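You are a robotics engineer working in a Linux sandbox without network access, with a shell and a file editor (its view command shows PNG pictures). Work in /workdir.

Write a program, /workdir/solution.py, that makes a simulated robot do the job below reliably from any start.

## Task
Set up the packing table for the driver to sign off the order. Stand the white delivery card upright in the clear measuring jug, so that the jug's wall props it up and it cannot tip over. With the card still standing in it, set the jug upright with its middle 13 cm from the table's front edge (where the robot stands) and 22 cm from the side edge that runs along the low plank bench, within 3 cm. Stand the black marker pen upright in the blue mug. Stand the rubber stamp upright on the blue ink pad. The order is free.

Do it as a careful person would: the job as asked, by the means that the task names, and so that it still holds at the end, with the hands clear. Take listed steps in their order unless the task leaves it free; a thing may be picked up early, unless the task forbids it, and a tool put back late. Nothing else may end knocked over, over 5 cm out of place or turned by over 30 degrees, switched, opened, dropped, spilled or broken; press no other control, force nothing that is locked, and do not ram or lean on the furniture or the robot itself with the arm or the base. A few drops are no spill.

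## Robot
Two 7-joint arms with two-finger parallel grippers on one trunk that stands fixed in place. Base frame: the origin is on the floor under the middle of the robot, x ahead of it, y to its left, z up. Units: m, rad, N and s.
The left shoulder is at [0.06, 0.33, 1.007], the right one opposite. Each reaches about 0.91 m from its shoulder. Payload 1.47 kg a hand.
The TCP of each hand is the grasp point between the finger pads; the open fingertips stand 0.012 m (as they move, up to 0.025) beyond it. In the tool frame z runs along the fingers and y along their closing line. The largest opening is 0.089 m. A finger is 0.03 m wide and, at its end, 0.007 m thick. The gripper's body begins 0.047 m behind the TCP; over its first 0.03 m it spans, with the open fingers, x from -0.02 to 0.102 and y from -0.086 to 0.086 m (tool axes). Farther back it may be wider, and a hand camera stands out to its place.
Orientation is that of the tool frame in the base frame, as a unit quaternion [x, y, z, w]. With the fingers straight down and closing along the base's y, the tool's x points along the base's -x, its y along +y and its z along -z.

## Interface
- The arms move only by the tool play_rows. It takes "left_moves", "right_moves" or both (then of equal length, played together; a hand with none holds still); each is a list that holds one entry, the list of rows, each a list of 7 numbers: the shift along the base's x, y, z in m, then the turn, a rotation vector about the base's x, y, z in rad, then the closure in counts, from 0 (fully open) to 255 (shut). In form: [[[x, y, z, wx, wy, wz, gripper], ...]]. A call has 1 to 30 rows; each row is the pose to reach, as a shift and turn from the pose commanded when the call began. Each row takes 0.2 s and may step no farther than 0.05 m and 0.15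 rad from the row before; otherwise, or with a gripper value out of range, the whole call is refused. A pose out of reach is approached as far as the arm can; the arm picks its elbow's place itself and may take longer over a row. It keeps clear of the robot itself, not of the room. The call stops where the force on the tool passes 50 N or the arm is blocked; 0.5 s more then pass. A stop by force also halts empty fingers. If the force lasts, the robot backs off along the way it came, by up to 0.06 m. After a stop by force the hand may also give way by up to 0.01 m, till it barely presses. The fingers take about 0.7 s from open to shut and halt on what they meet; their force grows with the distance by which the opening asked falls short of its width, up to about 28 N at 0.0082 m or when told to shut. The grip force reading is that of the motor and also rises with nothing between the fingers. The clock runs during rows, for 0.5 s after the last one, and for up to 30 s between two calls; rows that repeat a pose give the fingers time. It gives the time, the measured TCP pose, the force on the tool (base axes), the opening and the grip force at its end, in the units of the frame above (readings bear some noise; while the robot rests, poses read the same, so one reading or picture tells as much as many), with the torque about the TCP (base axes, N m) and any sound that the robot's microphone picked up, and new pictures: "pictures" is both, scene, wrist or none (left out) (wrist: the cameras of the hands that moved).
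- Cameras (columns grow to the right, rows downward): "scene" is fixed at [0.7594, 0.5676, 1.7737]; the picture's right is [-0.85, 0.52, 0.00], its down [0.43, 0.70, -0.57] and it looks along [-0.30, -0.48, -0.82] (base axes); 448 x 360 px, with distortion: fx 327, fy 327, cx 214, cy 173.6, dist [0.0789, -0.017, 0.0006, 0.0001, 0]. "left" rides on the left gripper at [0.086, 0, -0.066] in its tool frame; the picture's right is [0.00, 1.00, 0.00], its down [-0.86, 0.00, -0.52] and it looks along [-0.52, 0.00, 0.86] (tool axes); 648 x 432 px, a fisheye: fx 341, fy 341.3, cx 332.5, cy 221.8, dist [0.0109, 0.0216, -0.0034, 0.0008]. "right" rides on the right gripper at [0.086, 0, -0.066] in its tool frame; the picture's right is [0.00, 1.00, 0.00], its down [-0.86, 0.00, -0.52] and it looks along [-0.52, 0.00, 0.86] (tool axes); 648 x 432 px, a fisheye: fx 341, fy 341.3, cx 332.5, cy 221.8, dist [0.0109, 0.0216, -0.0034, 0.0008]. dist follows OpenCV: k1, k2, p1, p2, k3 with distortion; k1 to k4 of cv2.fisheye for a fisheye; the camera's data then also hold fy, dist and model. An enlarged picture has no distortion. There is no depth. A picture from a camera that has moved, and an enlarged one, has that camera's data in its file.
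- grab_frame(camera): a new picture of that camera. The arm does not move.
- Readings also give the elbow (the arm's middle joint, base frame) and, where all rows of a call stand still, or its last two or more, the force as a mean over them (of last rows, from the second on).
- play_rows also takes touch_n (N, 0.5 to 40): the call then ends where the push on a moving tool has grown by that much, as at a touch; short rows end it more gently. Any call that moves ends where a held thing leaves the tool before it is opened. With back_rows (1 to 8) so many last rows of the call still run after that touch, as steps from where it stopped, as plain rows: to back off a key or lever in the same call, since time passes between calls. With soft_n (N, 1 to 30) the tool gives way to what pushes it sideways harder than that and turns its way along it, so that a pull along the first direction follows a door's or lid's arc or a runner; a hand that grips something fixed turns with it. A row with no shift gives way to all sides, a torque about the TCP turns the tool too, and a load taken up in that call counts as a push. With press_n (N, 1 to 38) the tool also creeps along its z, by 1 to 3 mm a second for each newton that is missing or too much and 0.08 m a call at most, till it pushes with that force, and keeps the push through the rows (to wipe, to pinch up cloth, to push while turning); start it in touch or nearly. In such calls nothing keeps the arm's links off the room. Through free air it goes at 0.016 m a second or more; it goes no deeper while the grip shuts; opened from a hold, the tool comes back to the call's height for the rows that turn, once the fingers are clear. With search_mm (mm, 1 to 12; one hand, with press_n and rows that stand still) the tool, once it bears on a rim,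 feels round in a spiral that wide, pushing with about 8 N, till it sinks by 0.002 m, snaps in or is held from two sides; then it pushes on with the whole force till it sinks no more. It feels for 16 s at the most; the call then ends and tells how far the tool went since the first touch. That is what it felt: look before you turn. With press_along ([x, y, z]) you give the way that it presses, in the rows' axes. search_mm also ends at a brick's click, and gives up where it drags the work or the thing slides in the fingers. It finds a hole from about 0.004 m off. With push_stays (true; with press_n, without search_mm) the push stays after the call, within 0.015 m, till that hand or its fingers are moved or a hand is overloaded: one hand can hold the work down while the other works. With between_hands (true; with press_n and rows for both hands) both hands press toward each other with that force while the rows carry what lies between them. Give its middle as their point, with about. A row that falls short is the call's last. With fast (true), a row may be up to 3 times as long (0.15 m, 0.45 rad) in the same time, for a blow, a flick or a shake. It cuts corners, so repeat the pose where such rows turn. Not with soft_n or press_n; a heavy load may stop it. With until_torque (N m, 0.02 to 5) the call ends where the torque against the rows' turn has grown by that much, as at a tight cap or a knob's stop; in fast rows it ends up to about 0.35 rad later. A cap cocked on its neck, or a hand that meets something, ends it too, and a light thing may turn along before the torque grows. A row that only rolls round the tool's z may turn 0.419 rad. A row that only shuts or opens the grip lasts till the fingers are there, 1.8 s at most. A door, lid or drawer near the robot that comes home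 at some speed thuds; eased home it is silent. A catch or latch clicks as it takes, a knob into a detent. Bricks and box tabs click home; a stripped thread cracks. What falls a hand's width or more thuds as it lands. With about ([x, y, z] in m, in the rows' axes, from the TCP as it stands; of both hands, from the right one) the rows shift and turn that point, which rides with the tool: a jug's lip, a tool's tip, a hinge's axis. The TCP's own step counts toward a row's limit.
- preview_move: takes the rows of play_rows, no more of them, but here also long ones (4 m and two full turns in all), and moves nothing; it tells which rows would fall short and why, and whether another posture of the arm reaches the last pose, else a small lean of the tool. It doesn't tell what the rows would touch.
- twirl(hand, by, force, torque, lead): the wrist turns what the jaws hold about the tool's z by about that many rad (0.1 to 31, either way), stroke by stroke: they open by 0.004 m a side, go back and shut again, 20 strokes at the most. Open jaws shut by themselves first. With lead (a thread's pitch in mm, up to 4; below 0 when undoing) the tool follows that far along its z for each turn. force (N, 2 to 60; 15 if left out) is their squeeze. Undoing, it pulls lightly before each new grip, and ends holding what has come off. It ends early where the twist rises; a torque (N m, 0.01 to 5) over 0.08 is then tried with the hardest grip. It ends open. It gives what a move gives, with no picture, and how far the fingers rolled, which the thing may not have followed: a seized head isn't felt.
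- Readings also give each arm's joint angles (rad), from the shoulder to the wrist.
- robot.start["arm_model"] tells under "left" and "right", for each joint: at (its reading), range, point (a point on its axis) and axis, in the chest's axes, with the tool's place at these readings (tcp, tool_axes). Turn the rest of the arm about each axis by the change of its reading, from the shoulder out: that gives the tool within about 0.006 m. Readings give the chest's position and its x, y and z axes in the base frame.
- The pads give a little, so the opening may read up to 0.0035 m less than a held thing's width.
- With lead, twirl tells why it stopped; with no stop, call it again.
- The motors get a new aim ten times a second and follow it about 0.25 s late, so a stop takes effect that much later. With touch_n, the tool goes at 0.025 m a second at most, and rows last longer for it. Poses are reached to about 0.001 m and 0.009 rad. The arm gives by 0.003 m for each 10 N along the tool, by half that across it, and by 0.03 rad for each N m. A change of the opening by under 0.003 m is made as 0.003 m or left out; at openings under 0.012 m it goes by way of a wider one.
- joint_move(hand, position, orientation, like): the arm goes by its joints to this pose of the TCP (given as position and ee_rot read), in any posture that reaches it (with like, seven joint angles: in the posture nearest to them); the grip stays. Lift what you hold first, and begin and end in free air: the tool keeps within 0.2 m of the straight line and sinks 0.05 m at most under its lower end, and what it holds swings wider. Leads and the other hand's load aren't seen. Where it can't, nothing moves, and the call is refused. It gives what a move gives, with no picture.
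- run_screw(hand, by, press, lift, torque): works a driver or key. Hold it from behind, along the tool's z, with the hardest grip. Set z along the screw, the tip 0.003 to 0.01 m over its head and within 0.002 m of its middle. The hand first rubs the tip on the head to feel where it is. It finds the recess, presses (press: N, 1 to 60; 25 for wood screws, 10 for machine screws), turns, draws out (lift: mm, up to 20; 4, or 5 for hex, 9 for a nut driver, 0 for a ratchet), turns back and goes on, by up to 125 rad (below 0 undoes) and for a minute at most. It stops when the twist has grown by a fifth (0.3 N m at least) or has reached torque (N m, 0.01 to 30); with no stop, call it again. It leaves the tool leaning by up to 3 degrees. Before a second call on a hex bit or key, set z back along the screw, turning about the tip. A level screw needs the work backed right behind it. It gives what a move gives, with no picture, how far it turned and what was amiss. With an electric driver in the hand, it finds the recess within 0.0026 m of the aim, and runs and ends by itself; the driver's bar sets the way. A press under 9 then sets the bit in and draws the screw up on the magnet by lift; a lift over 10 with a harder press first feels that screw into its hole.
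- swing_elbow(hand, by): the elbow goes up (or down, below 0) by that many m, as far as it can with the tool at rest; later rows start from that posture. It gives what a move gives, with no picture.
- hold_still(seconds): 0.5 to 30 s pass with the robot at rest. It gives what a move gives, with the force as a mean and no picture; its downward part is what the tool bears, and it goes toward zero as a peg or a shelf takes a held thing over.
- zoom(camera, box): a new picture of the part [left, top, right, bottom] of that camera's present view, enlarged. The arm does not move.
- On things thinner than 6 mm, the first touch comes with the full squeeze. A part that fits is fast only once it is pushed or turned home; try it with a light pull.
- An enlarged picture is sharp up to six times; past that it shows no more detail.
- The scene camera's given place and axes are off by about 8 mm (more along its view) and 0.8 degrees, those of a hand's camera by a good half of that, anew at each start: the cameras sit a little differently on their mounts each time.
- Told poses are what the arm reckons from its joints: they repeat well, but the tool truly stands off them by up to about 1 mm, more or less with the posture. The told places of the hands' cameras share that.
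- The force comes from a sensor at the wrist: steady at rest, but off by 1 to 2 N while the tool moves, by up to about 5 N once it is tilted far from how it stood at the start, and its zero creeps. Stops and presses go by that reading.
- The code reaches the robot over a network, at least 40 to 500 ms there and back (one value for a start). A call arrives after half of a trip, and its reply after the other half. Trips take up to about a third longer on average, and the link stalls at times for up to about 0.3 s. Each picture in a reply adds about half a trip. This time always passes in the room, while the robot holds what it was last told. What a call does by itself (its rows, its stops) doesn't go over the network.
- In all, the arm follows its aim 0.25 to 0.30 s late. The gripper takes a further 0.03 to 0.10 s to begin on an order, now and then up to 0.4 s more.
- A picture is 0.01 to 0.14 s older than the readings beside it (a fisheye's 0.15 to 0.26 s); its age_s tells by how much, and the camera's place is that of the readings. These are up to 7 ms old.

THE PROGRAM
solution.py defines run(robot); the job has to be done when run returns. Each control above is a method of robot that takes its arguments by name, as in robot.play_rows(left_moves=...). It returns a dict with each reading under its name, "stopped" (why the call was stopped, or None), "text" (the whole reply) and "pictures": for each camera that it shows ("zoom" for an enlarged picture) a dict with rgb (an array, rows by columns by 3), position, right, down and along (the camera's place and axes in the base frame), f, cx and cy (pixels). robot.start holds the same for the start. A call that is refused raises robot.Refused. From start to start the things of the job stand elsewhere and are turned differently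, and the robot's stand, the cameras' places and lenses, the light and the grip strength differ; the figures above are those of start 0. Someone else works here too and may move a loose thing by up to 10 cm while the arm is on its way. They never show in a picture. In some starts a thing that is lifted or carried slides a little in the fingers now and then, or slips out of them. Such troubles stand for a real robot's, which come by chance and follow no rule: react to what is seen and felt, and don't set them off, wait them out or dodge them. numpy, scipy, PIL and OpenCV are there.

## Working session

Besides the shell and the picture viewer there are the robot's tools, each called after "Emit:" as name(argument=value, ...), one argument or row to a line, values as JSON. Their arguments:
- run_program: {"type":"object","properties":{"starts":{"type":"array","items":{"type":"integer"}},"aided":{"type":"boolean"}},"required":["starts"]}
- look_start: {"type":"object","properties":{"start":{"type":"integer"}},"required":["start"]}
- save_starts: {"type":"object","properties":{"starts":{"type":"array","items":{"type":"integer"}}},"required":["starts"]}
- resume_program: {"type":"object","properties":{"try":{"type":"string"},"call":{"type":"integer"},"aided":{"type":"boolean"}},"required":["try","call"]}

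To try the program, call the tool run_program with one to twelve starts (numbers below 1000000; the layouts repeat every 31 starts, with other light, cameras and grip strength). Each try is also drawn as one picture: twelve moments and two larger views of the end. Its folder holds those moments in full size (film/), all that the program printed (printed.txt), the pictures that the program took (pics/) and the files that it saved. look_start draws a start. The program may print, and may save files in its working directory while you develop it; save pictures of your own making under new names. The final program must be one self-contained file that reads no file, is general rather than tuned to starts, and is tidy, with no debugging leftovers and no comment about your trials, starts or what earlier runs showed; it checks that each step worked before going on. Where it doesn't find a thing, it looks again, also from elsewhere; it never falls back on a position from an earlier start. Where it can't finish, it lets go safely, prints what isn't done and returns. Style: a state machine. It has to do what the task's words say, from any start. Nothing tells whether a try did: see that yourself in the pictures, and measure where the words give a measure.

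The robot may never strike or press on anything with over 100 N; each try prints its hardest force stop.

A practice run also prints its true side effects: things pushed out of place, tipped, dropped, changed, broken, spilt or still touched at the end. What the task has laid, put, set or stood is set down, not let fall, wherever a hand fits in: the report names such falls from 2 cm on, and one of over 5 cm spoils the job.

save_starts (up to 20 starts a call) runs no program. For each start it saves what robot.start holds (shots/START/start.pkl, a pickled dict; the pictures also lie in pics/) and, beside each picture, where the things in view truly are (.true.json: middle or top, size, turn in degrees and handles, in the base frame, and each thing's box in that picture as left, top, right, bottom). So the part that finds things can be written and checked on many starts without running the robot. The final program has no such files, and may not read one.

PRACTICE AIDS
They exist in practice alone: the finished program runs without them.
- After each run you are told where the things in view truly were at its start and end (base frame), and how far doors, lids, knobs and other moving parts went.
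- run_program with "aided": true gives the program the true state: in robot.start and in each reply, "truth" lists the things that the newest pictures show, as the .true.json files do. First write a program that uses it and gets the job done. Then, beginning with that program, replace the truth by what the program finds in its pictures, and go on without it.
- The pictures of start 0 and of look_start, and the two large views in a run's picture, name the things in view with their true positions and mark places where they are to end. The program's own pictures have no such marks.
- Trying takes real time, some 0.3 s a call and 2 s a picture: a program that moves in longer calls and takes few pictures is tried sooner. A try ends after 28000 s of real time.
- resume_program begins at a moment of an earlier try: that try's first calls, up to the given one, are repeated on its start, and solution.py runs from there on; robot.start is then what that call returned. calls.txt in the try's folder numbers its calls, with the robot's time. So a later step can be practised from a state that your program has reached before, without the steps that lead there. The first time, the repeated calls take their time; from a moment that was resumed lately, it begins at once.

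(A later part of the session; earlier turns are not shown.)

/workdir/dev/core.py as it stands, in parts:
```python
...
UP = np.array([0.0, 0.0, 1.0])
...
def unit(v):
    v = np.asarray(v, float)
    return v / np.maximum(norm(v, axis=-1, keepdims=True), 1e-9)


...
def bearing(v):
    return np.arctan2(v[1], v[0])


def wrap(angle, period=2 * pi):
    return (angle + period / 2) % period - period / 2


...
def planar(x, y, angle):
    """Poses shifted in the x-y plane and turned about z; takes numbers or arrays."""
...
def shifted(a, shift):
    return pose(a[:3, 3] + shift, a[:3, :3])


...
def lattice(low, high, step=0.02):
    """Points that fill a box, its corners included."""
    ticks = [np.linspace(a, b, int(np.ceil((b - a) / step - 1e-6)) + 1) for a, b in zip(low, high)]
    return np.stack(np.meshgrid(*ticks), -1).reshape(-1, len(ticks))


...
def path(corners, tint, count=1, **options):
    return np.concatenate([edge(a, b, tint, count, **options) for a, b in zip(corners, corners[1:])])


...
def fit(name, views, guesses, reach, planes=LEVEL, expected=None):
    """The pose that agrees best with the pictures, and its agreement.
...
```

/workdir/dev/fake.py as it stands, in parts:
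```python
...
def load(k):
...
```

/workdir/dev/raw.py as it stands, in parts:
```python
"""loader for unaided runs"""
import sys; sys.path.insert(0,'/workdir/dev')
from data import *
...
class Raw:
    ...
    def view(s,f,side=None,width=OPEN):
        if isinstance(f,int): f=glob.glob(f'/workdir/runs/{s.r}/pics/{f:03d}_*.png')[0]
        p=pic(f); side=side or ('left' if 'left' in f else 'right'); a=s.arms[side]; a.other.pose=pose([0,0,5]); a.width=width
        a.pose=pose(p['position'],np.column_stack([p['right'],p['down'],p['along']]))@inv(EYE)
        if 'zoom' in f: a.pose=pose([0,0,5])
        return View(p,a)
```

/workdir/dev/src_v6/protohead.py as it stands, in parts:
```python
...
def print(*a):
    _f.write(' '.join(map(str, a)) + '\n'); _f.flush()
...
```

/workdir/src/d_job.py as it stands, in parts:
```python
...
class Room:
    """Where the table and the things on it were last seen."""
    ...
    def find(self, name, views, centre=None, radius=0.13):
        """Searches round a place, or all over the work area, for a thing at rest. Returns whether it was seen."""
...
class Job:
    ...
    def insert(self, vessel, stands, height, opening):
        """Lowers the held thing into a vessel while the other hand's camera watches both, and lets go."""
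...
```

Emit:
run_program(
  starts=[170,171,172,173,174,175,176,177,178,179,180,181],
)

```text
start 170: the program ran to its end; ended at 490 s after 198 calls; force stops 0; side effects: none; picture: runs/046_start170/film.png
truly, at the start (base frame, m): delivery card middle [0.669, -0.275, 0.821], turned -64.0 degrees; measuring jug middle [0.695, -0.046, 0.892], turned -90.0 degrees; packing table front top [0.685, 0.1, 0.82], turned -90.0 degrees; marker pen middle [0.592, 0.124, 0.829], turned -76.0 degrees; mug middle [0.703, 0.233, 0.867], turned 100.0 degrees; rubber stamp middle [0.611, 0.245, 0.859], turned -77.0 degrees; ink pad top [0.647, 0.38, 0.834], turned -66.0 degrees
truly, at the end (base frame, m): delivery card middle [0.685, -0.44, 0.883], turned 105.0 degrees; measuring jug middle [0.676, -0.438, 0.892], turned -105.0 degrees; packing table front top [0.685, 0.1, 0.82], turned -90.0 degrees; marker pen middle [0.721, 0.199, 0.894], turned 143.0 degrees; mug middle [0.703, 0.233, 0.867], turned 100.0 degrees; rubber stamp middle [0.645, 0.379, 0.873], turned -71.0 degrees; ink pad top [0.647, 0.38, 0.834], turned -66.0 degrees
truly, parts that move: green stapler cover turns from 4 (shut) to 125 (open) degrees: 4.5 at the start, 4.5 to 4.5 on the way, 4.5 at the end; green stapler magazine turns from 14 (shut) to 0 (open) degrees: 14 at the start, 14 to 14 on the way, 14 at the end; black stapler magazine turns from 14 (shut) to 0 (open) degrees: 14 at the start, 14 to 14 on the way, 14 at the end; staple drawer slides from 0 (shut) to 300 (open) mm: 0 at the start, 0 to 0 on the way, 0 at the end; black stapler cover turns from 4 (shut) to 125 (open) degrees: 4.5 at the start, 4.5 to 4.5 on the way, 4.5 at the end; label drawer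 slides from 0 (shut) to 300 (open) mm: 0 at the start, 0 to 0 on the way, 0 at the end
PICK_PEN: the pen is no longer where it was
PICK_PEN: the pen slipped out of the fingers
PICK_PEN: the pen slipped out of the fingers

start 171: the program ran to its end; ended at 482 s after 179 calls; force stops 0; side effects: none; picture: runs/046_start171/film.png
truly, at the start (base frame, m): delivery card middle [0.592, -0.341, 0.821], turned 127.0 degrees; measuring jug middle [0.657, -0.081, 0.892], turned -90.0 degrees; packing table front top [0.635, 0.1, 0.82], turned -90.0 degrees; marker pen middle [0.54, 0.059, 0.829], turned -74.0 degrees; mug middle [0.664, 0.129, 0.867], turned -125.0 degrees; rubber stamp middle [0.527, 0.371, 0.859], turned 135.0 degrees; ink pad top [0.669, 0.303, 0.834], turned -79.0 degrees
truly, at the end (base frame, m): delivery card middle [0.636, -0.449, 0.885], turned -82.0 degrees; measuring jug middle [0.628, -0.44, 0.892], turned -106.0 degrees; packing table front top [0.635, 0.1, 0.82], turned -90.0 degrees; marker pen middle [0.685, 0.127, 0.894], turned -57.0 degrees; mug middle [0.664, 0.129, 0.867], turned -125.0 degrees; rubber stamp middle [0.669, 0.303, 0.873], turned 100.0 degrees; ink pad top [0.669, 0.303, 0.834], turned -79.0 degrees
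truly, parts that move: green stapler cover turns from 4 (shut) to 125 (open) degrees: 4.5 at the start, 4.5 to 4.5 on the way, 4.5 at the end; green stapler magazine turns from 14 (shut) to 0 (open) degrees: 14 at the start, 14 to 14 on the way, 14 at the end; black stapler magazine turns from 14 (shut) to 0 (open) degrees: 14 at the start, 14 to 14 on the way, 14 at the end; staple drawer slides from 0 (shut) to 300 (open) mm: 0 at the start, 0 to 0 on the way, 0 at the end; black stapler cover turns from 4 (shut) to 125 (open) degrees: 4.5 at the start, 4.5 to 4.5 on the way, 4.5 at the end; label drawer slides from 0 (shut) to 300 (open) mm: 0 at the start, 0 to 0 on the way, 0 at the end
PICK_CARD: the fingers did not close on the card

start 172: the program ran to its end; ended at 402 s after 159 calls; force stops 0; side effects: none; picture: runs/046_start172/film.png
truly, at the start (base frame, m): delivery card middle [0.563, -0.214, 0.821], turned -177.0 degrees; measuring jug middle [0.601, -0.039, 0.892], turned -90.0 degrees; packing table front top [0.585, 0.1, 0.82], turned -90.0 degrees; marker pen middle [0.5, 0.05, 0.829], turned -90.0 degrees; mug middle [0.63, 0.145, 0.867], turned -94.0 degrees; rubber stamp middle [0.586, 0.377, 0.859], turned 150.0 degrees; ink pad top [0.584, 0.28, 0.834], turned -90.0 degrees
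truly, at the end (base frame, m): delivery card middle [0.591, -0.445, 0.885], turned -63.0 degrees; measuring jug middle [0.579, -0.438, 0.892], turned -90.0 degrees; packing table front top [0.585, 0.1, 0.82], turned -90.0 degrees; marker pen middle [0.64, 0.145, 0.894], turned -56.0 degrees; mug middle [0.63, 0.145, 0.867], turned -94.0 degrees; rubber stamp middle [0.583, 0.281, 0.873], turned 90.0 degrees; ink pad top [0.584, 0.28, 0.834], turned -90.0 degrees; ink pad middle [0.62, 0.28, 0.828], turned -90.0 degrees
truly, parts that move: green stapler cover turns from 4 (shut) to 125 (open) degrees: 4.5 at the start, 4.5 to 4.5 on the way, 4.5 at the end; green stapler magazine turns from 14 (shut) to 0 (open) degrees: 14 at the start, 14 to 14 on the way, 14 at the end; black stapler magazine turns from 14 (shut) to 0 (open) degrees: 14 at the start, 14 to 14 on the way, 14 at the end; staple drawer slides from 0 (shut) to 300 (open) mm: 0 at the start, 0 to 0 on the way, 0 at the end; black stapler cover turns from 4 (shut) to 125 (open) degrees: 4.5 at the start, 4.5 to 4.5 on the way, 4.5 at the end

start 173: the program ran to its end; ended at 436 s after 163 calls; force stops 0; side effects: none; picture: runs/046_start173/film.png
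truly, at the start (base frame, m): delivery card middle [0.563, -0.288, 0.821], turned 37.0 degrees; measuring jug middle [0.624, 0.011, 0.892], turned -90.0 degrees; packing table front top [0.635, 0.2, 0.82], turned -90.0 degrees; marker pen middle [0.587, 0.166, 0.829], turned 1.0 degrees; mug middle [0.688, 0.23, 0.867], turned 0.0 degrees; rubber stamp middle [0.565, 0.21, 0.859], turned -6.0 degrees; ink pad top [0.655, 0.401, 0.834], turned -25.0 degrees
truly, at the end (base frame, m): delivery card middle [0.64, -0.343, 0.885], turned 122.0 degrees; measuring jug middle [0.627, -0.337, 0.892], turned -90.0 degrees; packing table front top [0.635, 0.2, 0.82], turned -90.0 degrees; marker pen middle [0.672, 0.226, 0.895], turned -161.0 degrees; mug middle [0.688, 0.23, 0.867], turned 0.0 degrees; rubber stamp middle [0.66, 0.398, 0.873], turned -24.0 degrees; ink pad top [0.655, 0.401, 0.834], turned -25.0 degrees
truly, parts that move: green stapler cover turns from 4 (shut) to 125 (open) degrees: 4.5 at the start, 4.5 to 4.5 on the way, 4.5 at the end; green stapler magazine turns from 14 (shut) to 0 (open) degrees: 14 at the start, 14 to 14 on the way, 14 at the end; black stapler magazine turns from 14 (shut) to 0 (open) degrees: 14 at the start, 14 to 14 on the way, 14 at the end; staple drawer slides from 0 (shut) to 300 (open) mm: 0 at the start, 0 to 0 on the way, 0 at the end; black stapler cover turns from 4 (shut) to 125 (open) degrees: 4.5 at the start, 4.5 to 4.5 on the way, 4.5 at the end; label drawer slides from 0 (shut) to 300 (open) mm: 0 at the start, 0 to 0 on the way, 0 at the end

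start 174: the program ran to its end; ended at 444 s after 165 calls; force stops 0; side effects: none; picture: runs/046_start174/film.png
truly, at the start (base frame, m): delivery card middle [0.682, -0.344, 0.821], turned 79.0 degrees; measuring jug middle [0.73, -0.073, 0.892], turned -90.0 degrees; packing table front top [0.685, 0.1, 0.82], turned -90.0 degrees; marker pen middle [0.638, 0.058, 0.829], turned 85.0 degrees; mug middle [0.738, 0.13, 0.867], turned 0.0 degrees; rubber stamp middle [0.57, 0.091, 0.859], turned 72.0 degrees; ink pad top [0.72, 0.335, 0.834], turned 150.0 degrees
truly, at the end (base frame, m): delivery card middle [0.687, -0.441, 0.885], turned 97.0 degrees; measuring jug middle [0.68, -0.431, 0.892], turned -105.0 degrees; packing table front top [0.685, 0.1, 0.82], turned -90.0 degrees; marker pen middle [0.741, 0.131, 0.894], turned 177.0 degrees; mug middle [0.738, 0.13, 0.867], turned 0.0 degrees; rubber stamp middle [0.719, 0.337, 0.873], turned 150.0 degrees; ink pad top [0.72, 0.335, 0.834], turned 150.0 degrees
truly, parts that move: green stapler cover turns from 4 (shut) to 125 (open) degrees: 4.5 at the start, 4.5 to 4.5 on the way, 4.5 at the end; green stapler magazine turns from 14 (shut) to 0 (open) degrees: 14 at the start, 14 to 14 on the way, 14 at the end; black stapler magazine turns from 14 (shut) to 0 (open) degrees: 14 at the start, 14 to 14 on the way, 14 at the end; staple drawer slides from 0 (shut) to 300 (open) mm: 0 at the start, 0 to 0 on the way, 0 at the end; black stapler cover turns from 4 (shut) to 125 (open) degrees: 4.5 at the start, 4.5 to 4.5 on the way, 4.5 at the end

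start 175: the program ran to its end; ended at 420 s after 168 calls; force stops 0; side effects: none; picture: runs/046_start175/film.png
truly, at the start (base frame, m): delivery card middle [0.63, -0.309, 0.821], turned -100.0 degrees; measuring jug middle [0.651, -0.029, 0.892], turned -90.0 degrees; packing table front top [0.635, 0.15, 0.82], turned -90.0 degrees; marker pen middle [0.679, 0.137, 0.829], turned -9.0 degrees; mug middle [0.711, 0.286, 0.867], turned -89.0 degrees; rubber stamp middle [0.565, 0.327, 0.859], turned 43.0 degrees; ink pad top [0.568, 0.46, 0.834], turned -105.0 degrees
truly, at the end (base frame, m): delivery card middle [0.647, -0.388, 0.886], turned -48.0 degrees; measuring jug middle [0.63, -0.383, 0.892], turned -90.0 degrees; packing table front top [0.635, 0.15, 0.82], turned -90.0 degrees; marker pen middle [0.731, 0.297, 0.894], turned 168.0 degrees; mug middle [0.711, 0.286, 0.867], turned -89.0 degrees; rubber stamp middle [0.569, 0.46, 0.873], turned 74.0 degrees; ink pad top [0.568, 0.46, 0.834], turned -105.0 degrees; ink pad middle [0.603, 0.451, 0.828], turned -105.0 degrees
truly, parts that move: green stapler cover turns from 4 (shut) to 125 (open) degrees: 4.5 at the start, 4.5 to 4.5 on the way, 4.5 at the end; green stapler magazine turns from 14 (shut) to 0 (open) degrees: 14 at the start, 14 to 14 on the way, 14 at the end; black stapler magazine turns from 14 (shut) to 0 (open) degrees: 14 at the start, 14 to 14 on the way, 14 at the end; staple drawer slides from 0 (shut) to 300 (open) mm: 0 at the start, 0 to 0 on the way, 0 at the end; black stapler cover turns from 4 (shut) to 125 (open) degrees: 4.5 at the start, 4.5 to 4.5 on the way, 4.5 at the end; label drawer slides from 0 (shut) to 300 (open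) mm: 0 at the start, 0 to 0 on the way, 0 at the end

start 176: the program ran to its end; ended at 450 s after 170 calls; force stops 0; side effects: none; picture: runs/046_start176/film.png
truly, at the start (base frame, m): delivery card middle [0.581, -0.256, 0.821], turned 159.0 degrees; measuring jug middle [0.629, 0.03, 0.892], turned -90.0 degrees; packing table front top [0.635, 0.15, 0.82], turned -90.0 degrees; marker pen middle [0.523, 0.072, 0.829], turned 89.0 degrees; mug middle [0.688, 0.18, 0.867], turned 0.0 degrees; rubber stamp middle [0.626, 0.447, 0.859], turned -70.0 degrees; ink pad top [0.634, 0.33, 0.834], turned -90.0 degrees
truly, at the end (base frame, m): delivery card middle [0.642, -0.394, 0.885], turned -61.0 degrees; measuring jug middle [0.63, -0.388, 0.892], turned -92.0 degrees; packing table front top [0.635, 0.15, 0.82], turned -90.0 degrees; marker pen middle [0.681, 0.163, 0.894], turned -45.0 degrees; mug middle [0.688, 0.18, 0.867], turned 0.0 degrees; rubber stamp middle [0.632, 0.331, 0.873], turned -91.0 degrees; ink pad top [0.634, 0.33, 0.834], turned -90.0 degrees
truly, parts that move: green stapler cover turns from 4 (shut) to 125 (open) degrees: 4.5 at the start, 4.5 to 4.5 on the way, 4.5 at the end; green stapler magazine turns from 14 (shut) to 0 (open) degrees: 14 at the start, 14 to 14 on the way, 14 at the end; black stapler magazine turns from 14 (shut) to 0 (open) degrees: 14 at the start, 14 to 14 on the way, 14 at the end; staple drawer slides from 0 (shut) to 300 (open) mm: 0 at the start, 0 to 0 on the way, 0 at the end; black stapler cover turns from 4 (shut) to 125 (open) degrees: 4.5 at the start, 4.5 to 4.5 on the way, 4.5 at the end
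PICK_CARD: the fingers did not close on the card

start 177: the program ran to its end; ended at 461 s after 180 calls; force stops 0; side effects: none; picture: runs/046_start177/film.png
truly, at the start (base frame, m): delivery card middle [0.659, -0.27, 0.821], turned 62.0 degrees; measuring jug middle [0.698, -0.091, 0.892], turned -90.0 degrees; packing table front top [0.685, 0.1, 0.82], turned -90.0 degrees; marker pen middle [0.574, -0.058, 0.829], turned -88.0 degrees; mug middle [0.706, 0.116, 0.867], turned -6.0 degrees; rubber stamp middle [0.586, 0.14, 0.859], turned -118.0 degrees; ink pad top [0.593, 0.378, 0.834], turned -119.0 degrees
truly, at the end (base frame, m): delivery card middle [0.68, -0.446, 0.886], turned 80.0 degrees; measuring jug middle [0.68, -0.435, 0.892], turned -105.0 degrees; packing table front top [0.685, 0.1, 0.82], turned -90.0 degrees; marker pen middle [0.701, 0.102, 0.894], turned 125.0 degrees; mug middle [0.706, 0.116, 0.867], turned -6.0 degrees; rubber stamp middle [0.594, 0.378, 0.873], turned -120.0 degrees; ink pad top [0.593, 0.378, 0.834], turned -119.0 degrees; ink pad middle [0.625, 0.36, 0.828], turned -119.0 degrees
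truly, parts that move: green stapler cover turns from 4 (shut) to 125 (open) degrees: 4.5 at the start, 4.5 to 4.5 on the way, 4.5 at the end; green stapler magazine turns from 14 (shut) to 0 (open) degrees: 14 at the start, 14 to 14 on the way, 14 at the end; black stapler magazine turns from 14 (shut) to 0 (open) degrees: 14 at the start, 14 to 14 on the way, 14 at the end; staple drawer slides from 0 (shut) to 300 (open) mm: 0 at the start, 0 to 0 on the way, 0 at the end; black stapler cover turns from 4 (shut) to 125 (open) degrees: 4.5 at the start, 4.5 to 4.5 on the way, 4.5 at the end; label drawer slides from 0 (shut) to 300 (open) mm: 0 at the start, 0 to 0 on the way, 0 at the end
SLIDE_CARD: the card is no longer where it was

start 178: the program ran to its end; ended at 413 s after 168 calls; force stops 0; side effects: none; picture: runs/046_start178/film.png
truly, at the start (base frame, m): delivery card middle [0.609, -0.264, 0.821], turned 27.0 degrees; measuring jug middle [0.628, -0.11, 0.892], turned -90.0 degrees; packing table front top [0.635, 0.1, 0.82], turned -90.0 degrees; marker pen middle [0.574, 0.103, 0.829], turned -108.0 degrees; mug middle [0.699, 0.103, 0.867], turned -81.0 degrees; rubber stamp middle [0.692, 0.231, 0.859], turned 58.0 degrees; ink pad top [0.588, 0.447, 0.834], turned -147.0 degrees
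truly, at the end (base frame, m): delivery card middle [0.641, -0.444, 0.885], turned 116.0 degrees; measuring jug middle [0.628, -0.439, 0.892], turned -105.0 degrees; packing table front top [0.635, 0.1, 0.82], turned -90.0 degrees; marker pen middle [0.696, 0.113, 0.895], turned -90.0 degrees; mug middle [0.699, 0.103, 0.867], turned -81.0 degrees; rubber stamp middle [0.588, 0.448, 0.873], turned 33.0 degrees; ink pad top [0.588, 0.447, 0.834], turned -147.0 degrees; ink pad middle [0.608, 0.417, 0.828], turned -147.0 degrees
truly, parts that move: green stapler cover turns from 4 (shut) to 125 (open) degrees: 4.5 at the start, 4.5 to 4.5 on the way, 4.5 at the end; green stapler magazine turns from 14 (shut) to 0 (open) degrees: 14 at the start, 14 to 14 on the way, 14 at the end; black stapler magazine turns from 14 (shut) to 0 (open) degrees: 14 at the start, 14 to 14 on the way, 14 at the end; staple drawer slides from 0 (shut) to 300 (open) mm: 0 at the start, 0 to 0 on the way, 0 at the end; black stapler cover turns from 4 (shut) to 125 (open) degrees: 4.5 at the start, 4.5 to 4.5 on the way, 4.5 at the end
SLIDE_CARD: the card is no longer where it was

start 179: the program ran to its end; ended at 477 s after 163 calls; force stops 0; side effects: none; picture: runs/046_start179/film.png
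truly, at the start (base frame, m): delivery card middle [0.632, -0.188, 0.821], turned -56.0 degrees; measuring jug middle [0.684, 0.021, 0.892], turned -90.0 degrees; packing table front top [0.685, 0.15, 0.82], turned -90.0 degrees; marker pen middle [0.6, 0.1, 0.829], turned -90.0 degrees; mug middle [0.63, 0.276, 0.867], turned -125.0 degrees; rubber stamp middle [0.745, 0.277, 0.859], turned -74.0 degrees; ink pad top [0.645, 0.551, 0.834], turned 171.0 degrees
truly, at the end (base frame, m): delivery card middle [0.689, -0.398, 0.885], turned 105.0 degrees; measuring jug middle [0.679, -0.39, 0.892], turned -105.0 degrees; packing table front top [0.685, 0.15, 0.82], turned -90.0 degrees; marker pen middle [0.646, 0.283, 0.895], turned 23.0 degrees; mug middle [0.63, 0.276, 0.867], turned -125.0 degrees; rubber stamp middle [0.643, 0.553, 0.873], turned -7.0 degrees
truly, parts that move: green stapler cover turns from 4 (shut) to 125 (open) degrees: 4.5 at the start, 4.5 to 4.5 on the way, 4.5 at the end; green stapler magazine turns from 14 (shut) to 0 (open) degrees: 14 at the start, 14 to 14 on the way, 14 at the end; black stapler magazine turns from 14 (shut) to 0 (open) degrees: 14 at the start, 14 to 14 on the way, 14 at the end; staple drawer slides from 0 (shut) to 300 (open) mm: 0 at the start, 0 to 0 on the way, 0 at the end; black stapler cover turns from 4 (shut) to 125 (open) degrees: 4.5 at the start, 4.5 to 4.5 on the way, 4.5 at the end; label drawer slides from 0 (shut) to 300 (open) mm: 0 at the start, 0 to 0 on the way, 0 at the end

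start 180: the program ran to its end; ended at 1588 s after 645 calls; force stops 0; side effects: none; picture: runs/046_start180/film.png
truly, at the start (base frame, m): delivery card middle [0.661, -0.174, 0.821], turned -59.0 degrees; measuring jug middle [0.686, 0.021, 0.892], turned -90.0 degrees; packing table front top [0.685, 0.15, 0.82], turned -90.0 degrees; marker pen middle [0.576, -0.007, 0.829], turned 85.0 degrees; mug middle [0.738, 0.18, 0.867], turned 0.0 degrees; rubber stamp middle [0.599, 0.433, 0.859], turned -115.0 degrees; ink pad top [0.584, 0.299, 0.834], turned -74.0 degrees
truly, at the end (base frame, m): delivery card middle [0.689, -0.392, 0.884], turned 106.0 degrees; measuring jug middle [0.68, -0.387, 0.892], turned -99.0 degrees; packing table front top [0.685, 0.15, 0.82], turned -90.0 degrees; marker pen middle [0.731, 0.163, 0.894], turned -45.0 degrees; mug middle [0.738, 0.18, 0.867], turned 0.0 degrees; rubber stamp middle [0.58, 0.307, 0.873], turned -74.0 degrees; ink pad top [0.584, 0.299, 0.834], turned -74.0 degrees; ink pad middle [0.619, 0.309, 0.828], turned -74.0 degrees
truly, parts that move: green stapler cover turns from 4 (shut) to 125 (open) degrees: 4.5 at the start, 4.5 to 4.5 on the way, 4.5 at the end; green stapler magazine turns from 14 (shut) to 0 (open) degrees: 14 at the start, 14 to 14 on the way, 14 at the end; black stapler magazine turns from 14 (shut) to 0 (open) degrees: 14 at the start, 14 to 14 on the way, 14 at the end; staple drawer slides from 0 (shut) to 300 (open) mm: 0 at the start, 0 to 0 on the way, 0 at the end; black stapler cover turns from 4 (shut) to 125 (open) degrees: 4.5 at the start, 4.5 to 4.5 on the way, 4.5 at the end; label drawer slides from 0 (shut) to 300 (open) mm: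 0 at the start, 0 to 0 on the way, 0 at the end
SLIDE_CARD: the card is no longer where it was
CHECK: the jug is not to be seen
SLIDE_CARD: the jug is not to be seen
SLIDE_CARD: the jug is not to be seen
PICK_PEN: the left hand met something
PICK_PEN: the left hand met something
PICK_PEN: the left hand met something
PICK_PEN: the left hand met something
CHECK: the jug is not to be seen
SLIDE_CARD: the jug is not to be seen
SLIDE_CARD: the jug is not to be seen
SLIDE_CARD: the jug is not to be seen
CHECK: the right hand fell short
PICK_JUG: the right hand fell short

start 181: the program ran to its end; ended at 442 s after 183 calls; force stops 0; side effects: none; picture: runs/046_start181/film.png
truly, at the start (base frame, m): delivery card middle [0.63, -0.309, 0.821], turned -157.0 degrees; measuring jug middle [0.661, -0.044, 0.892], turned -90.0 degrees; packing table front top [0.635, 0.15, 0.82], turned -90.0 degrees; marker pen middle [0.561, 0.058, 0.829], turned -96.0 degrees; mug middle [0.662, 0.174, 0.867], turned 33.0 degrees; rubber stamp middle [0.524, 0.225, 0.859], turned 179.0 degrees; ink pad top [0.691, 0.488, 0.834], turned 106.0 degrees
truly, at the end (base frame, m): delivery card middle [0.642, -0.387, 0.884], turned -55.0 degrees; measuring jug middle [0.632, -0.386, 0.892], turned -90.0 degrees; packing table front top [0.635, 0.15, 0.82], turned -90.0 degrees; marker pen middle [0.659, 0.148, 0.894], turned -49.0 degrees; mug middle [0.662, 0.174, 0.867], turned 33.0 degrees; rubber stamp middle [0.69, 0.49, 0.873], turned 107.0 degrees
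truly, parts that move: green stapler cover turns from 4 (shut) to 125 (open) degrees: 4.5 at the start, 4.5 to 4.5 on the way, 4.5 at the end; green stapler magazine turns from 14 (shut) to 0 (open) degrees: 14 at the start, 14 to 14 on the way, 14 at the end; black stapler magazine turns from 14 (shut) to 0 (open) degrees: 14 at the start, 14 to 14 on the way, 14 at the end; staple drawer slides from 0 (shut) to 300 (open) mm: 0 at the start, 0 to 0 on the way, 0 at the end; black stapler cover turns from 4 (shut) to 125 (open) degrees: 4.5 at the start, 4.5 to 4.5 on the way, 4.5 at the end
SLIDE_CARD: the card is no longer where it was
STAND_PEN: the pen slipped out of the fingers
```

```bash
cd /workdir; python3 - <<'EOF'
import numpy as np
R={170:((.685,.1),(.676,-.438)),171:((.635,.1),(.628,-.44)),172:((.585,.1),(.579,-.438)),173:((.635,.2),(.627,-.337)),174:((.685,.1),(.68,-.431)),175:((.635,.15),(.63,-.383)),176:((.635,.15),(.63,-.388)),177:((.685,.1),(.68,-.435)),178:((.635,.1),(.628,-.439)),179:((.685,.15),(.679,-.39)),180:((.685,.15),(.68,-.387)),181:((.635,.15),(.632,-.386))}
print({k:round(1e3*np.hypot(j[0]-t[0]+.005,j[1]-t[1]+.53)) for k,(t,j) in R.items()},'mm from the goal')
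EOF
ls runs/046_start180/pics | wc -l; cat dev/mont.py
```

```text
{170: 9, 171: 10, 172: 8, 173: 8, 174: 1, 175: 3, 176: 8, 177: 5, 178: 9, 179: 10, 180: 7, 181: 6} mm from the goal
488
import sys,cv2,numpy as np,glob
ims=[]
for a in sys.argv[2:]:
    r,ns=a.split(':')
    for n in ns.split(','):
        f=glob.glob(f'/workdir/runs/{r}/pics/{int(n):03d}_*.png')[0]; im=cv2.imread(f); k=420/max(im.shape[:2]); im=cv2.resize(im,None,fx=k,fy=k,interpolation=cv2.INTER_AREA)
        o=np.zeros((420,420,3),np.uint8); o[:im.shape[0],:im.shape[1]]=(255*(im/255)**.75).astype(np.uint8); cv2.putText(o,f'{r[4:]} {n}',(4,16),0,.55,(0,255,255),1); ims.append(o)
c=int(sys.argv[1]); ims+=[ims[0]*0]*(-len(ims)%c)
cv2.imwrite('/workdir/view/a.png',np.vstack([np.hstack(ims[i:i+c]) for i in range(0,len(ims),c)]))
```

View /workdir/runs/046_start180/film.png

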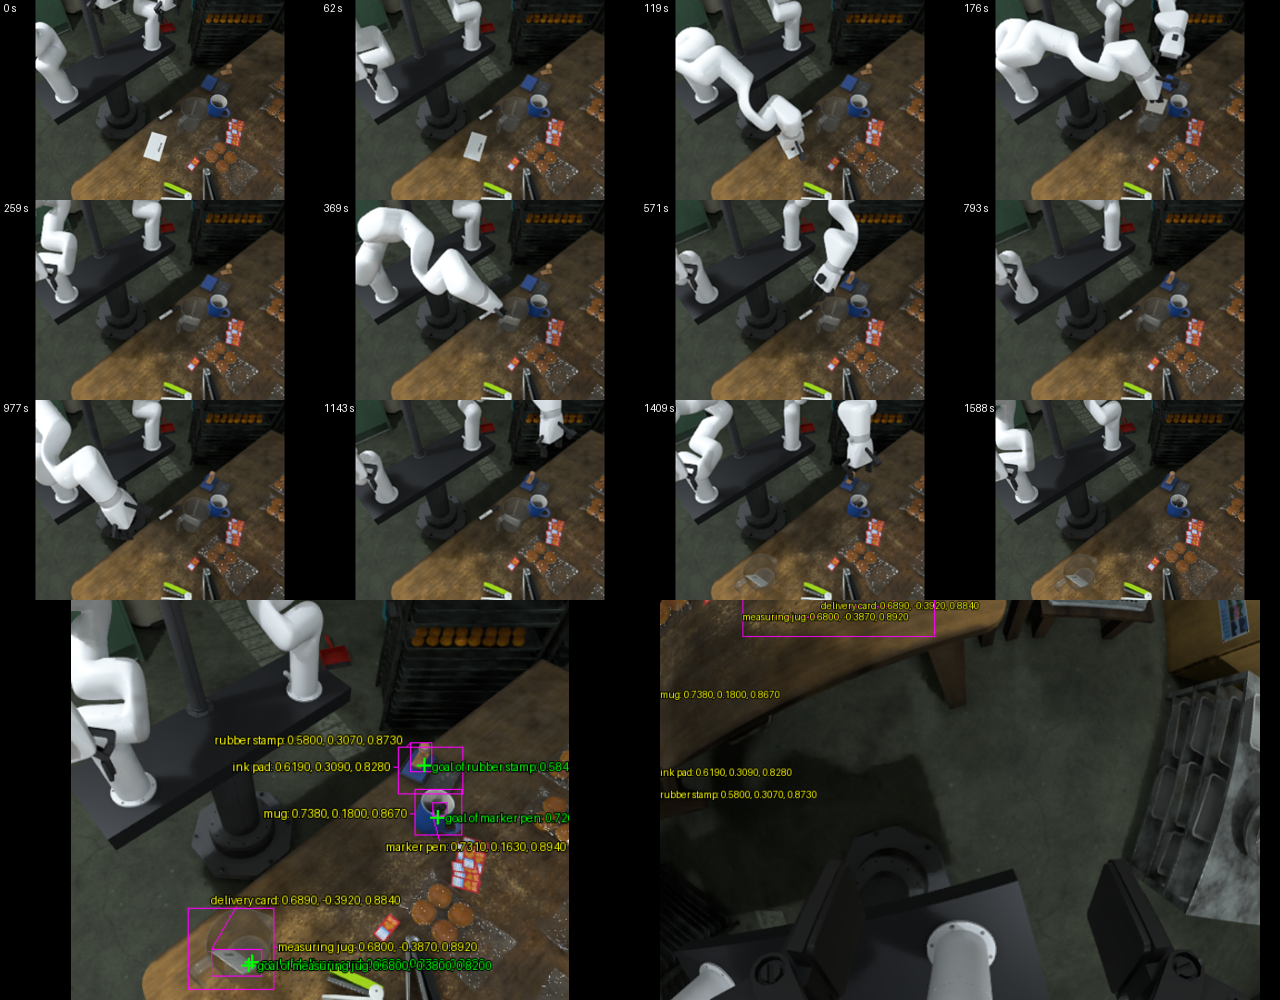

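```bash
cd /workdir && export OMP_NUM_THREADS=1; cat > /tmp/t18.py <<'EOF'
import sys; sys.path.insert(0,'/workdir/dev')
from raw import *
R=Raw('046_start180'); room=Room(); room.table=R.table; J=R.W['jug']
_f=C.fit
def spy(*x,**k):
    r=_f(*x,**k); spy.log.append(r); return r
C.fit=spy; k=0
for f in R.files[8:]:
    if 'zoom' not in f: continue
    d=json.load(open(f[:-4]+'.json')); ray=J[:3,3]+.06*UP-d['position']
    if unit(ray)@d['along']<.97: continue
    v=R.view(f,'left' if d['position'][1]>.1 else 'right'); spy.log=[]; ok=room.find('jug',[v],J[:3,3])
    print(os.path.basename(f)[:3],ok,'dist %.2f slant %2.0f az %4.0f'%(norm(ray),np.degrees(np.arccos(-unit(ray)[2])),np.degrees(bearing(ray))),' '.join('%.2f(%.0fmm %.0f)'%(s,1e3*norm(P[:2,3]-J[:2,3]),np.degrees(wrap(bearing(P[:3,0])-bearing(J[:3,0])))) for P,s in spy.log+[_f('jug',[v],[J],.002)]),flush=True)
    k+=1
    if k>34: break
EOF
python3 /tmp/t18.py
```

```text
076 True dist 0.36 slant 38 az  -60 0.34(1mm 97) 0.55(1mm 0) 0.55(1mm -1)
080 True dist 0.36 slant 38 az  -60 0.31(1mm 88) 0.54(1mm -1) 0.54(1mm -1)
089 False dist 0.28 slant  0 az   53 0.31(11mm 85) 0.34(11mm 121) 0.14(2mm 1)
091 False dist 0.34 slant 11 az   20 0.34(148mm 84) 0.36(146mm -8) 0.07(4mm -2)
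093 False dist 0.34 slant 11 az  -71 0.33(10mm 97) 0.36(10mm 2) 0.17(2mm 1)
112 False dist 0.28 slant  0 az   67 0.26(13mm 87) 0.31(12mm 124) 0.14(3mm 1)
114 True dist 0.34 slant 12 az   22 0.34(7mm 94) 0.49(7mm -2) 0.09(1mm -1)
116 False dist 0.34 slant 11 az  -71 0.35(9mm 96) 0.38(9mm 108) 0.20(2mm 0)
135 False dist 0.28 slant  0 az   87 0.27(12mm 87) 0.31(11mm 6) 0.15(2mm -1)
137 False dist 0.34 slant 12 az   21 0.34(148mm 84) 0.39(145mm 39) 0.10(3mm -1)
139 False dist 0.34 slant 11 az  -70 0.35(9mm 97) 0.37(9mm 1) 0.17(2mm 1)
159 False dist 0.28 slant  0 az  166 0.29(123mm 92) 0.32(124mm 121) 0.12(2mm -1)
161 True dist 0.34 slant 11 az   22 0.32(7mm 95) 0.49(7mm -2) 0.11(2mm -0)
164 False dist 0.34 slant 11 az  -72 0.34(10mm 95) 0.38(10mm 2) 0.21(2mm 2)
182 False dist 0.28 slant  0 az  103 0.30(124mm 93) 0.30(124mm 93) 0.15(1mm -2)
184 True dist 0.34 slant 11 az   22 0.36(7mm 95) 0.50(7mm -1) 0.14(3mm 1)
186 False dist 0.34 slant 11 az  -71 0.35(10mm 94) 0.37(10mm 98) 0.19(3mm 1)
206 False dist 0.28 slant  0 az   69 0.26(11mm 91) 0.32(12mm 85) 0.14(2mm -2)
208 True dist 0.34 slant 12 az   22 0.35(7mm 95) 0.49(8mm -2) 0.11(1mm -0)
210 False dist 0.34 slant 11 az  -70 0.35(9mm 92) 0.39(9mm 2) 0.16(2mm 2)
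228 False dist 0.28 slant  0 az   97 0.27(129mm 90) 0.27(129mm 90) 0.13(2mm -0)
230 True dist 0.34 slant 11 az   21 0.37(7mm 95) 0.49(7mm -1) 0.12(2mm 2)
232 False dist 0.34 slant 11 az  -71 0.36(9mm 84) 0.37(9mm 2) 0.19(2mm 1)
332 False dist 0.28 slant  2 az -156 0.25(124mm 91) 0.30(122mm 158) 0.08(3mm 1)
335 True dist 0.29 slant  3 az  118 0.60(7mm 96) 0.80(7mm -9) 0.07(2mm 0)
337 True dist 0.35 slant 13 az   81 0.63(7mm 85) 0.73(7mm -9) 0.17(4mm -2)
339 True dist 0.35 slant 10 az   -7 0.61(7mm 99) 0.80(7mm -8) 0.13(3mm -3)
370 False dist 0.28 slant  2 az -151 0.28(13mm 94) 0.31(14mm -7) 0.09(3mm 0)
372 False dist 0.34 slant 10 az   20 0.33(122mm 94) 0.33(122mm 94) 0.09(4mm 2)
374 False dist 0.34 slant 12 az  -76 0.35(9mm 84) 0.40(7mm -7) 0.11(2mm -1)
391 False dist 0.28 slant  2 az -158 0.27(14mm 94) 0.30(13mm 126) 0.09(3mm 1)
393 False dist 0.34 slant 10 az   20 0.32(122mm 94) 0.35(118mm 126) 0.12(5mm 2)
395 False dist 0.34 slant 12 az  -77 0.30(9mm 89) 0.40(7mm -7) 0.13(2mm -2)
412 False dist 0.28 slant  2 az -150 0.25(14mm 93) 0.31(14mm -7) 0.07(2mm 0)
414 False dist 0.34 slant 10 az   20 0.33(123mm 94) 0.33(123mm 94) 0.15(5mm -0)
```

```bash
cd /workdir && python3 dev/mont.py 3 046_start180:89,114,116,335,339,370 && python3 -c "
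import json
for n in (89,114,335,339,370):
    import glob; d=json.load(open(glob.glob(f'/workdir/runs/046_start180/pics/{n:03d}_*.json')[0])); print(n,[round(x,3) for x in d['position']],d['f'])"
```

```text
89 [0.686, 0.036, 1.16] 570.4
114 [0.622, 0.011, 1.213] 570.6
335 [0.692, 0.025, 1.167] 568.8
339 [0.626, 0.044, 1.22] 569.7
370 [0.693, 0.04, 1.16] 566.8
```

View /workdir/view/a.png

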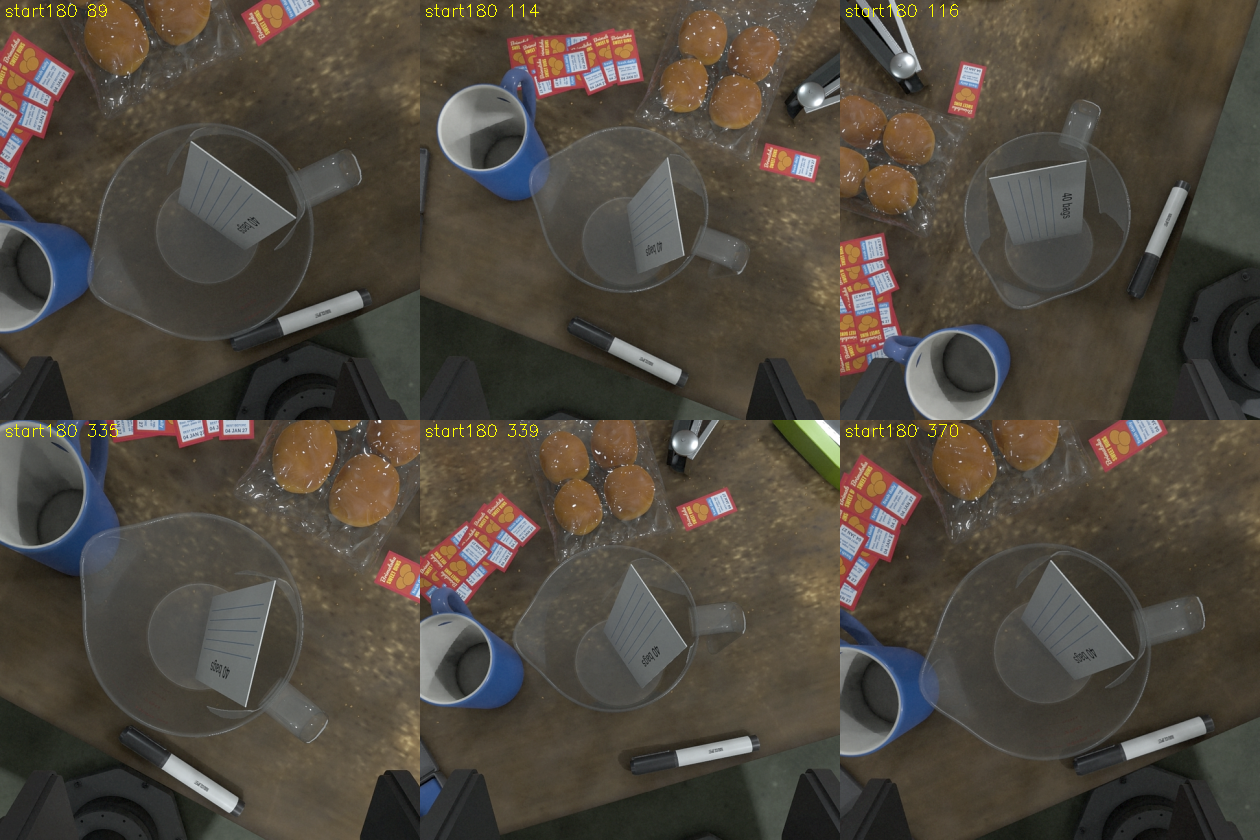

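```bash
cd /workdir && export OMP_NUM_THREADS=1; cat > /tmp/t19.py <<'EOF'
import sys; sys.path.insert(0,'/workdir/dev')
from raw import *
np.set_printoptions(precision=2,suppress=True,linewidth=150)
R=Raw('046_start180'); room=Room(); room.table=R.table; J=R.W['jug']
def show(m): return 'shift mm %s twist deg %s'%(1e3*m[:3,3],np.degrees(Rotation.from_matrix(m[:3,:3]).as_rotvec()))
for k in R.arms: print(k,show(R.arms[k].mount))
M=R.arms['right'].mount
for lab,m in (('calibrated',M),('identity',np.eye(4))):
    R.arms['right'].mount=m
    for n in (89,114,116,370):
        v=R.view(n,'right'); o=[]
        for dz in (-.02,-.01,0,.01,.02):
            G=np.array([shifted(J,[x,y,dz])@planar(0,0,a) for x,y in lattice([-.02,-.02],[.02,.02],.005) for a in (0,-.15)])
            P,s=fit('jug',[v],G,.004); o.append('%.2f(%.0f,%.0f)'%(s,*(1e3*(P-J)[:2,3])))
        print(lab,n,' '.join(o))
R.arms['right'].mount=M
for n in (335,339):
    v=R.view(n,'left'); o=[]
    for dz in (-.02,-.01,0,.01,.02):
        G=np.array([shifted(J,[x,y,dz])@planar(0,0,a) for x,y in lattice([-.02,-.02],[.02,.02],.005) for a in (0,-.15)])
        P,s=fit('jug',[v],G,.004); o.append('%.2f(%.0f,%.0f)'%(s,*(1e3*(P-J)[:2,3])))
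    print('left',n,' '.join(o))
for f in sorted(glob.glob('/workdir/runs/03[0-4]*/mount.npy')):
    m=np.load(f); print(f[-13:-10],(1e3*m[:,2,3]).round(1),end='; ')
EOF
python3 /tmp/t19.py
```

```text
left shift mm [  3.96  -2.45 -15.1 ] twist deg [-0.23 -0.36 -0.65]
right shift mm [-3.72  3.36  1.14] twist deg [ 0.12 -0.05 -0.09]
calibrated 89 0.35(-7,8) 0.82(-4,9) 0.35(-1,8) 0.28(3,7) 0.29(-4,-3)
calibrated 114 0.39(-7,5) 0.74(-6,5) 0.49(-6,4) 0.36(-6,2) 0.29(-6,2)
calibrated 116 0.37(5,7) 0.86(4,6) 0.41(6,9) 0.30(8,10) 0.24(7,9)
calibrated 370 0.35(-1,13) 0.78(3,13) 0.38(7,13) 0.24(9,9) 0.22(-0,21)
identity 89 0.33(-6,3) 0.81(-3,4) 0.36(0,3) 0.28(4,2) 0.30(-3,-8)
identity 114 0.38(-3,4) 0.72(-2,2) 0.49(-2,1) 0.38(-2,-0) 0.28(-2,-3)
identity 116 0.45(-1,-0) 0.88(2,2) 0.39(3,5) 0.30(5,6) 0.26(3,4)
identity 370 0.34(0,8) 0.77(4,8) 0.37(8,8) 0.24(-2,7) 0.23(1,16)
left 335 0.26(6,8) 0.32(7,5) 0.33(10,2) 0.38(13,1) 0.41(13,2)
left 339 0.29(26,-4) 0.31(20,-3) 0.38(8,-2) 0.34(10,-4) 0.45(7,-2)
134 [-6.5 10.2]; 135 [1.8 1.2]; 136 [-0.4  6.4]; 137 [-4.5  6.3]; 138 [3.2 7.9]; 139 [-7.9 -1. ]; 140 [-3.8  3. ]; 141 [ 6. 10.]; 142 [-8.7 -6. ]; 143 [-1. -2.]; 144 [-4.5  3.6]; 145 [ 2.2 -3.2]; 146 [2.6 3.8]; 147 [-1.8 -3.5]; 148 [ 2.6 -3. ]; 149 [-3.1 12. ]; 150 [-3.   3.8]; 151 [6.1 2.1]; 152 [-0.7 -9.2]; 153 [  2.9 -10.2]; 154 [ 4. -2.]; 155 [-7.3 -5.3]; 156 [5.5 0.7]; 157 [-2.3  7.3]; 158 [-7.7  4. ]; 159 [-6.9 -5.7]; 160 [  4.7 -11.9]; 161 [-0.1  2.3]; 162 [-7.  -0.3]; 163 [-4.9  0.6]; 164 [  3.6 -11.2]; 165 [-9.4 -8.5]; 166 [2.1 1.5]; 167 [ 3.6 -3.6]; 168 [  0.7 -14.6]; 169 [3.1 8.2]; 
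```

```bash
cd /workdir && export OMP_NUM_THREADS=1; cat > dev/t_depth.py <<'EOF'
"""first close top views of the jug (card inside): score against a height offset of the model"""
import sys; sys.path.insert(0,'/workdir/dev')
from raw import *
names=[os.path.basename(p) for a in sys.argv[1:] for p in sorted(glob.glob('/workdir/runs/'+a))]
DZ=np.arange(-.012,.0121,.003)
for r in names:
    R=Raw(r); J=R.W['jug']; side='left' if J[1,3]>0 else 'right'; o=[]; k=0
    for f in R.files[8:]:
        if 'zoom' not in f: continue
        d=json.load(open(f[:-4]+'.json')); ray=J[:3,3]+.06*UP-d['position']
        if unit(ray)@d['along']<.985 or -unit(ray)[2]<.95: continue
        v=R.view(f,side); S=[]
        for dz in DZ:
            G=np.array([shifted(J,[x,y,dz]) for x,y in lattice([-.012,-.012],[.012,.012],.004)])
            S.append(fit('jug',[v],G,.003)[1])
        print(r[-3:],side[0],os.path.basename(f)[:3],'mount z %5.1f'%(1e3*R.arms[side].mount[2,3]),'best dz %3.0f'%(1e3*DZ[np.argmax(S)]),' '.join('%.2f'%s for s in S),flush=True)
        break
EOF
python3 dev/t_depth.py '046_*' '030_*' > /tmp/o1.txt 2>&1 & python3 dev/t_depth.py '034_*' '033_*' > /tmp/o2.txt 2>&1; wait; cat /tmp/o1.txt /tmp/o2.txt
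```

```text
170 r 080 mount z   4.7 best dz  -0 0.40 0.44 0.43 0.38 0.85 0.69 0.42 0.36 0.32
171 r 101 mount z  -9.9 best dz  -0 0.40 0.46 0.44 0.38 0.85 0.74 0.41 0.40 0.33
172 r 077 mount z   4.1 best dz  -0 0.43 0.44 0.44 0.54 0.84 0.50 0.43 0.39 0.30
173 l 078 mount z  -2.6 best dz  -0 0.40 0.42 0.43 0.38 0.83 0.73 0.41 0.39 0.34
174 r 080 mount z   5.5 best dz  -0 0.40 0.42 0.40 0.58 0.80 0.46 0.40 0.38 0.33
175 r 080 mount z   0.6 best dz  -0 0.38 0.46 0.49 0.43 0.84 0.60 0.40 0.38 0.29
176 l 090 mount z  12.5 best dz  -3 0.32 0.36 0.35 0.69 0.68 0.42 0.33 0.27 0.30
177 r 099 mount z   0.6 best dz  -0 0.39 0.40 0.39 0.64 0.81 0.50 0.41 0.35 0.30
178 r 087 mount z   7.9 best dz  -0 0.37 0.41 0.45 0.39 0.87 0.66 0.44 0.39 0.30
179 l 078 mount z   0.5 best dz  -0 0.38 0.44 0.42 0.36 0.81 0.65 0.41 0.36 0.33
180 l 089 mount z -15.1 best dz   6 0.32 0.38 0.32 0.43 0.43 0.70 0.76 0.43 0.39
181 r 088 mount z   3.0 best dz  -0 0.40 0.39 0.43 0.40 0.85 0.71 0.43 0.40 0.39
134 r 080 mount z  10.2 best dz  -0 0.41 0.39 0.38 0.45 0.77 0.48 0.40 0.31 0.32
135 l 079 mount z   1.8 best dz  -0 0.38 0.38 0.39 0.39 0.80 0.71 0.43 0.39 0.34
136 r 103 mount z   6.4 best dz  -0 0.38 0.39 0.43 0.42 0.82 0.56 0.44 0.41 0.32
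137 r 078 mount z   6.3 best dz  -0 0.41 0.42 0.42 0.70 0.80 0.45 0.44 0.38 0.30
138 r 114 mount z   7.9 best dz  -0 0.40 0.43 0.46 0.43 0.86 0.66 0.41 0.36 0.34
139 r 116 mount z  -1.0 best dz  -0 0.44 0.42 0.41 0.37 0.84 0.72 0.40 0.39 0.32
140 r 126 mount z   3.0 best dz  -0 0.39 0.42 0.44 0.41 0.81 0.80 0.40 0.38 0.36
141 r 077 mount z  10.0 best dz  -0 0.41 0.39 0.42 0.45 0.82 0.61 0.43 0.38 0.33
142 l 088 mount z  -8.7 best dz  -0 0.39 0.45 0.47 0.42 0.80 0.79 0.43 0.41 0.34
143 r 089 mount z  -2.0 best dz  -0 0.39 0.42 0.41 0.37 0.82 0.74 0.43 0.42 0.34
144 r 080 mount z   3.6 best dz  -0 0.39 0.44 0.45 0.43 0.83 0.79 0.40 0.41 0.33
145 l 065 mount z   2.2 best dz  -0 0.34 0.33 0.36 0.31 0.72 0.60 0.39 0.34 0.34
158 r 080 mount z   4.0 best dz  -0 0.36 0.45 0.42 0.75 0.76 0.46 0.45 0.41 0.35
159 l 078 mount z  -6.9 best dz  -0 0.41 0.38 0.50 0.47 0.84 0.68 0.41 0.40 0.36
160 r 080 mount z -11.9 best dz  -0 0.34 0.35 0.46 0.49 0.79 0.68 0.39 0.38 0.33
161 r 112 mount z   2.3 best dz  -0 0.41 0.38 0.40 0.35 0.84 0.66 0.39 0.37 0.32
162 l 078 mount z  -7.0 best dz  -0 0.39 0.46 0.47 0.51 0.84 0.59 0.40 0.40 0.33
163 r 218 mount z   0.6 best dz  -0 0.38 0.39 0.41 0.47 0.85 0.76 0.43 0.41 0.35
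164 l 078 mount z   3.6 best dz  -0 0.41 0.41 0.47 0.38 0.79 0.68 0.40 0.36 0.30
165 r 126 mount z  -8.5 best dz  -0 0.42 0.42 0.39 0.35 0.79 0.74 0.40 0.42 0.35
166 l 078 mount z   2.1 best dz   3 0.36 0.36 0.38 0.34 0.64 0.73 0.40 0.44 0.37
167 r 103 mount z  -3.6 best dz  -0 0.40 0.42 0.44 0.37 0.82 0.63 0.41 0.39 0.35
168 r 079 mount z -14.6 best dz  -0 0.37 0.41 0.42 0.38 0.82 0.82 0.44 0.44 0.38
169 r 079 mount z   8.2 best dz  -0 0.40 0.42 0.45 0.38 0.88 0.70 0.38 0.36 0.30
146 r 099 mount z   3.8 best dz  -0 0.40 0.40 0.40 0.63 0.82 0.46 0.47 0.37 0.30
147 r 078 mount z  -3.5 best dz  -0 0.41 0.44 0.48 0.48 0.82 0.59 0.41 0.36 0.31
148 l 078 mount z   2.6 best dz  -0 0.40 0.37 0.46 0.38 0.77 0.70 0.40 0.38 0.31
149 l 078 mount z  -3.1 best dz  -0 0.36 0.42 0.43 0.74 0.82 0.44 0.42 0.33 0.29
150 r 088 mount z   3.8 best dz  -0 0.42 0.42 0.45 0.39 0.86 0.65 0.41 0.36 0.36
151 l 078 mount z   6.1 best dz  -0 0.42 0.44 0.47 0.62 0.80 0.45 0.40 0.31 0.30
152 r 077 mount z  -9.2 best dz  -0 0.43 0.44 0.40 0.62 0.83 0.62 0.40 0.38 0.33
153 l 075 mount z   2.9 best dz  -0 0.42 0.41 0.43 0.38 0.83 0.67 0.41 0.38 0.30
154 r 099 mount z  -2.0 best dz  -0 0.45 0.42 0.43 0.39 0.83 0.75 0.41 0.37 0.29
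155 r 069 mount z  -5.3 best dz  -0 0.44 0.40 0.42 0.38 0.86 0.74 0.44 0.40 0.35
156 r 066 mount z   0.7 best dz  -0 0.40 0.43 0.42 0.59 0.84 0.61 0.41 0.39 0.30
157 r 089 mount z   7.3 best dz  -0 0.41 0.40 0.45 0.36 0.83 0.66 0.43 0.39 0.35
```

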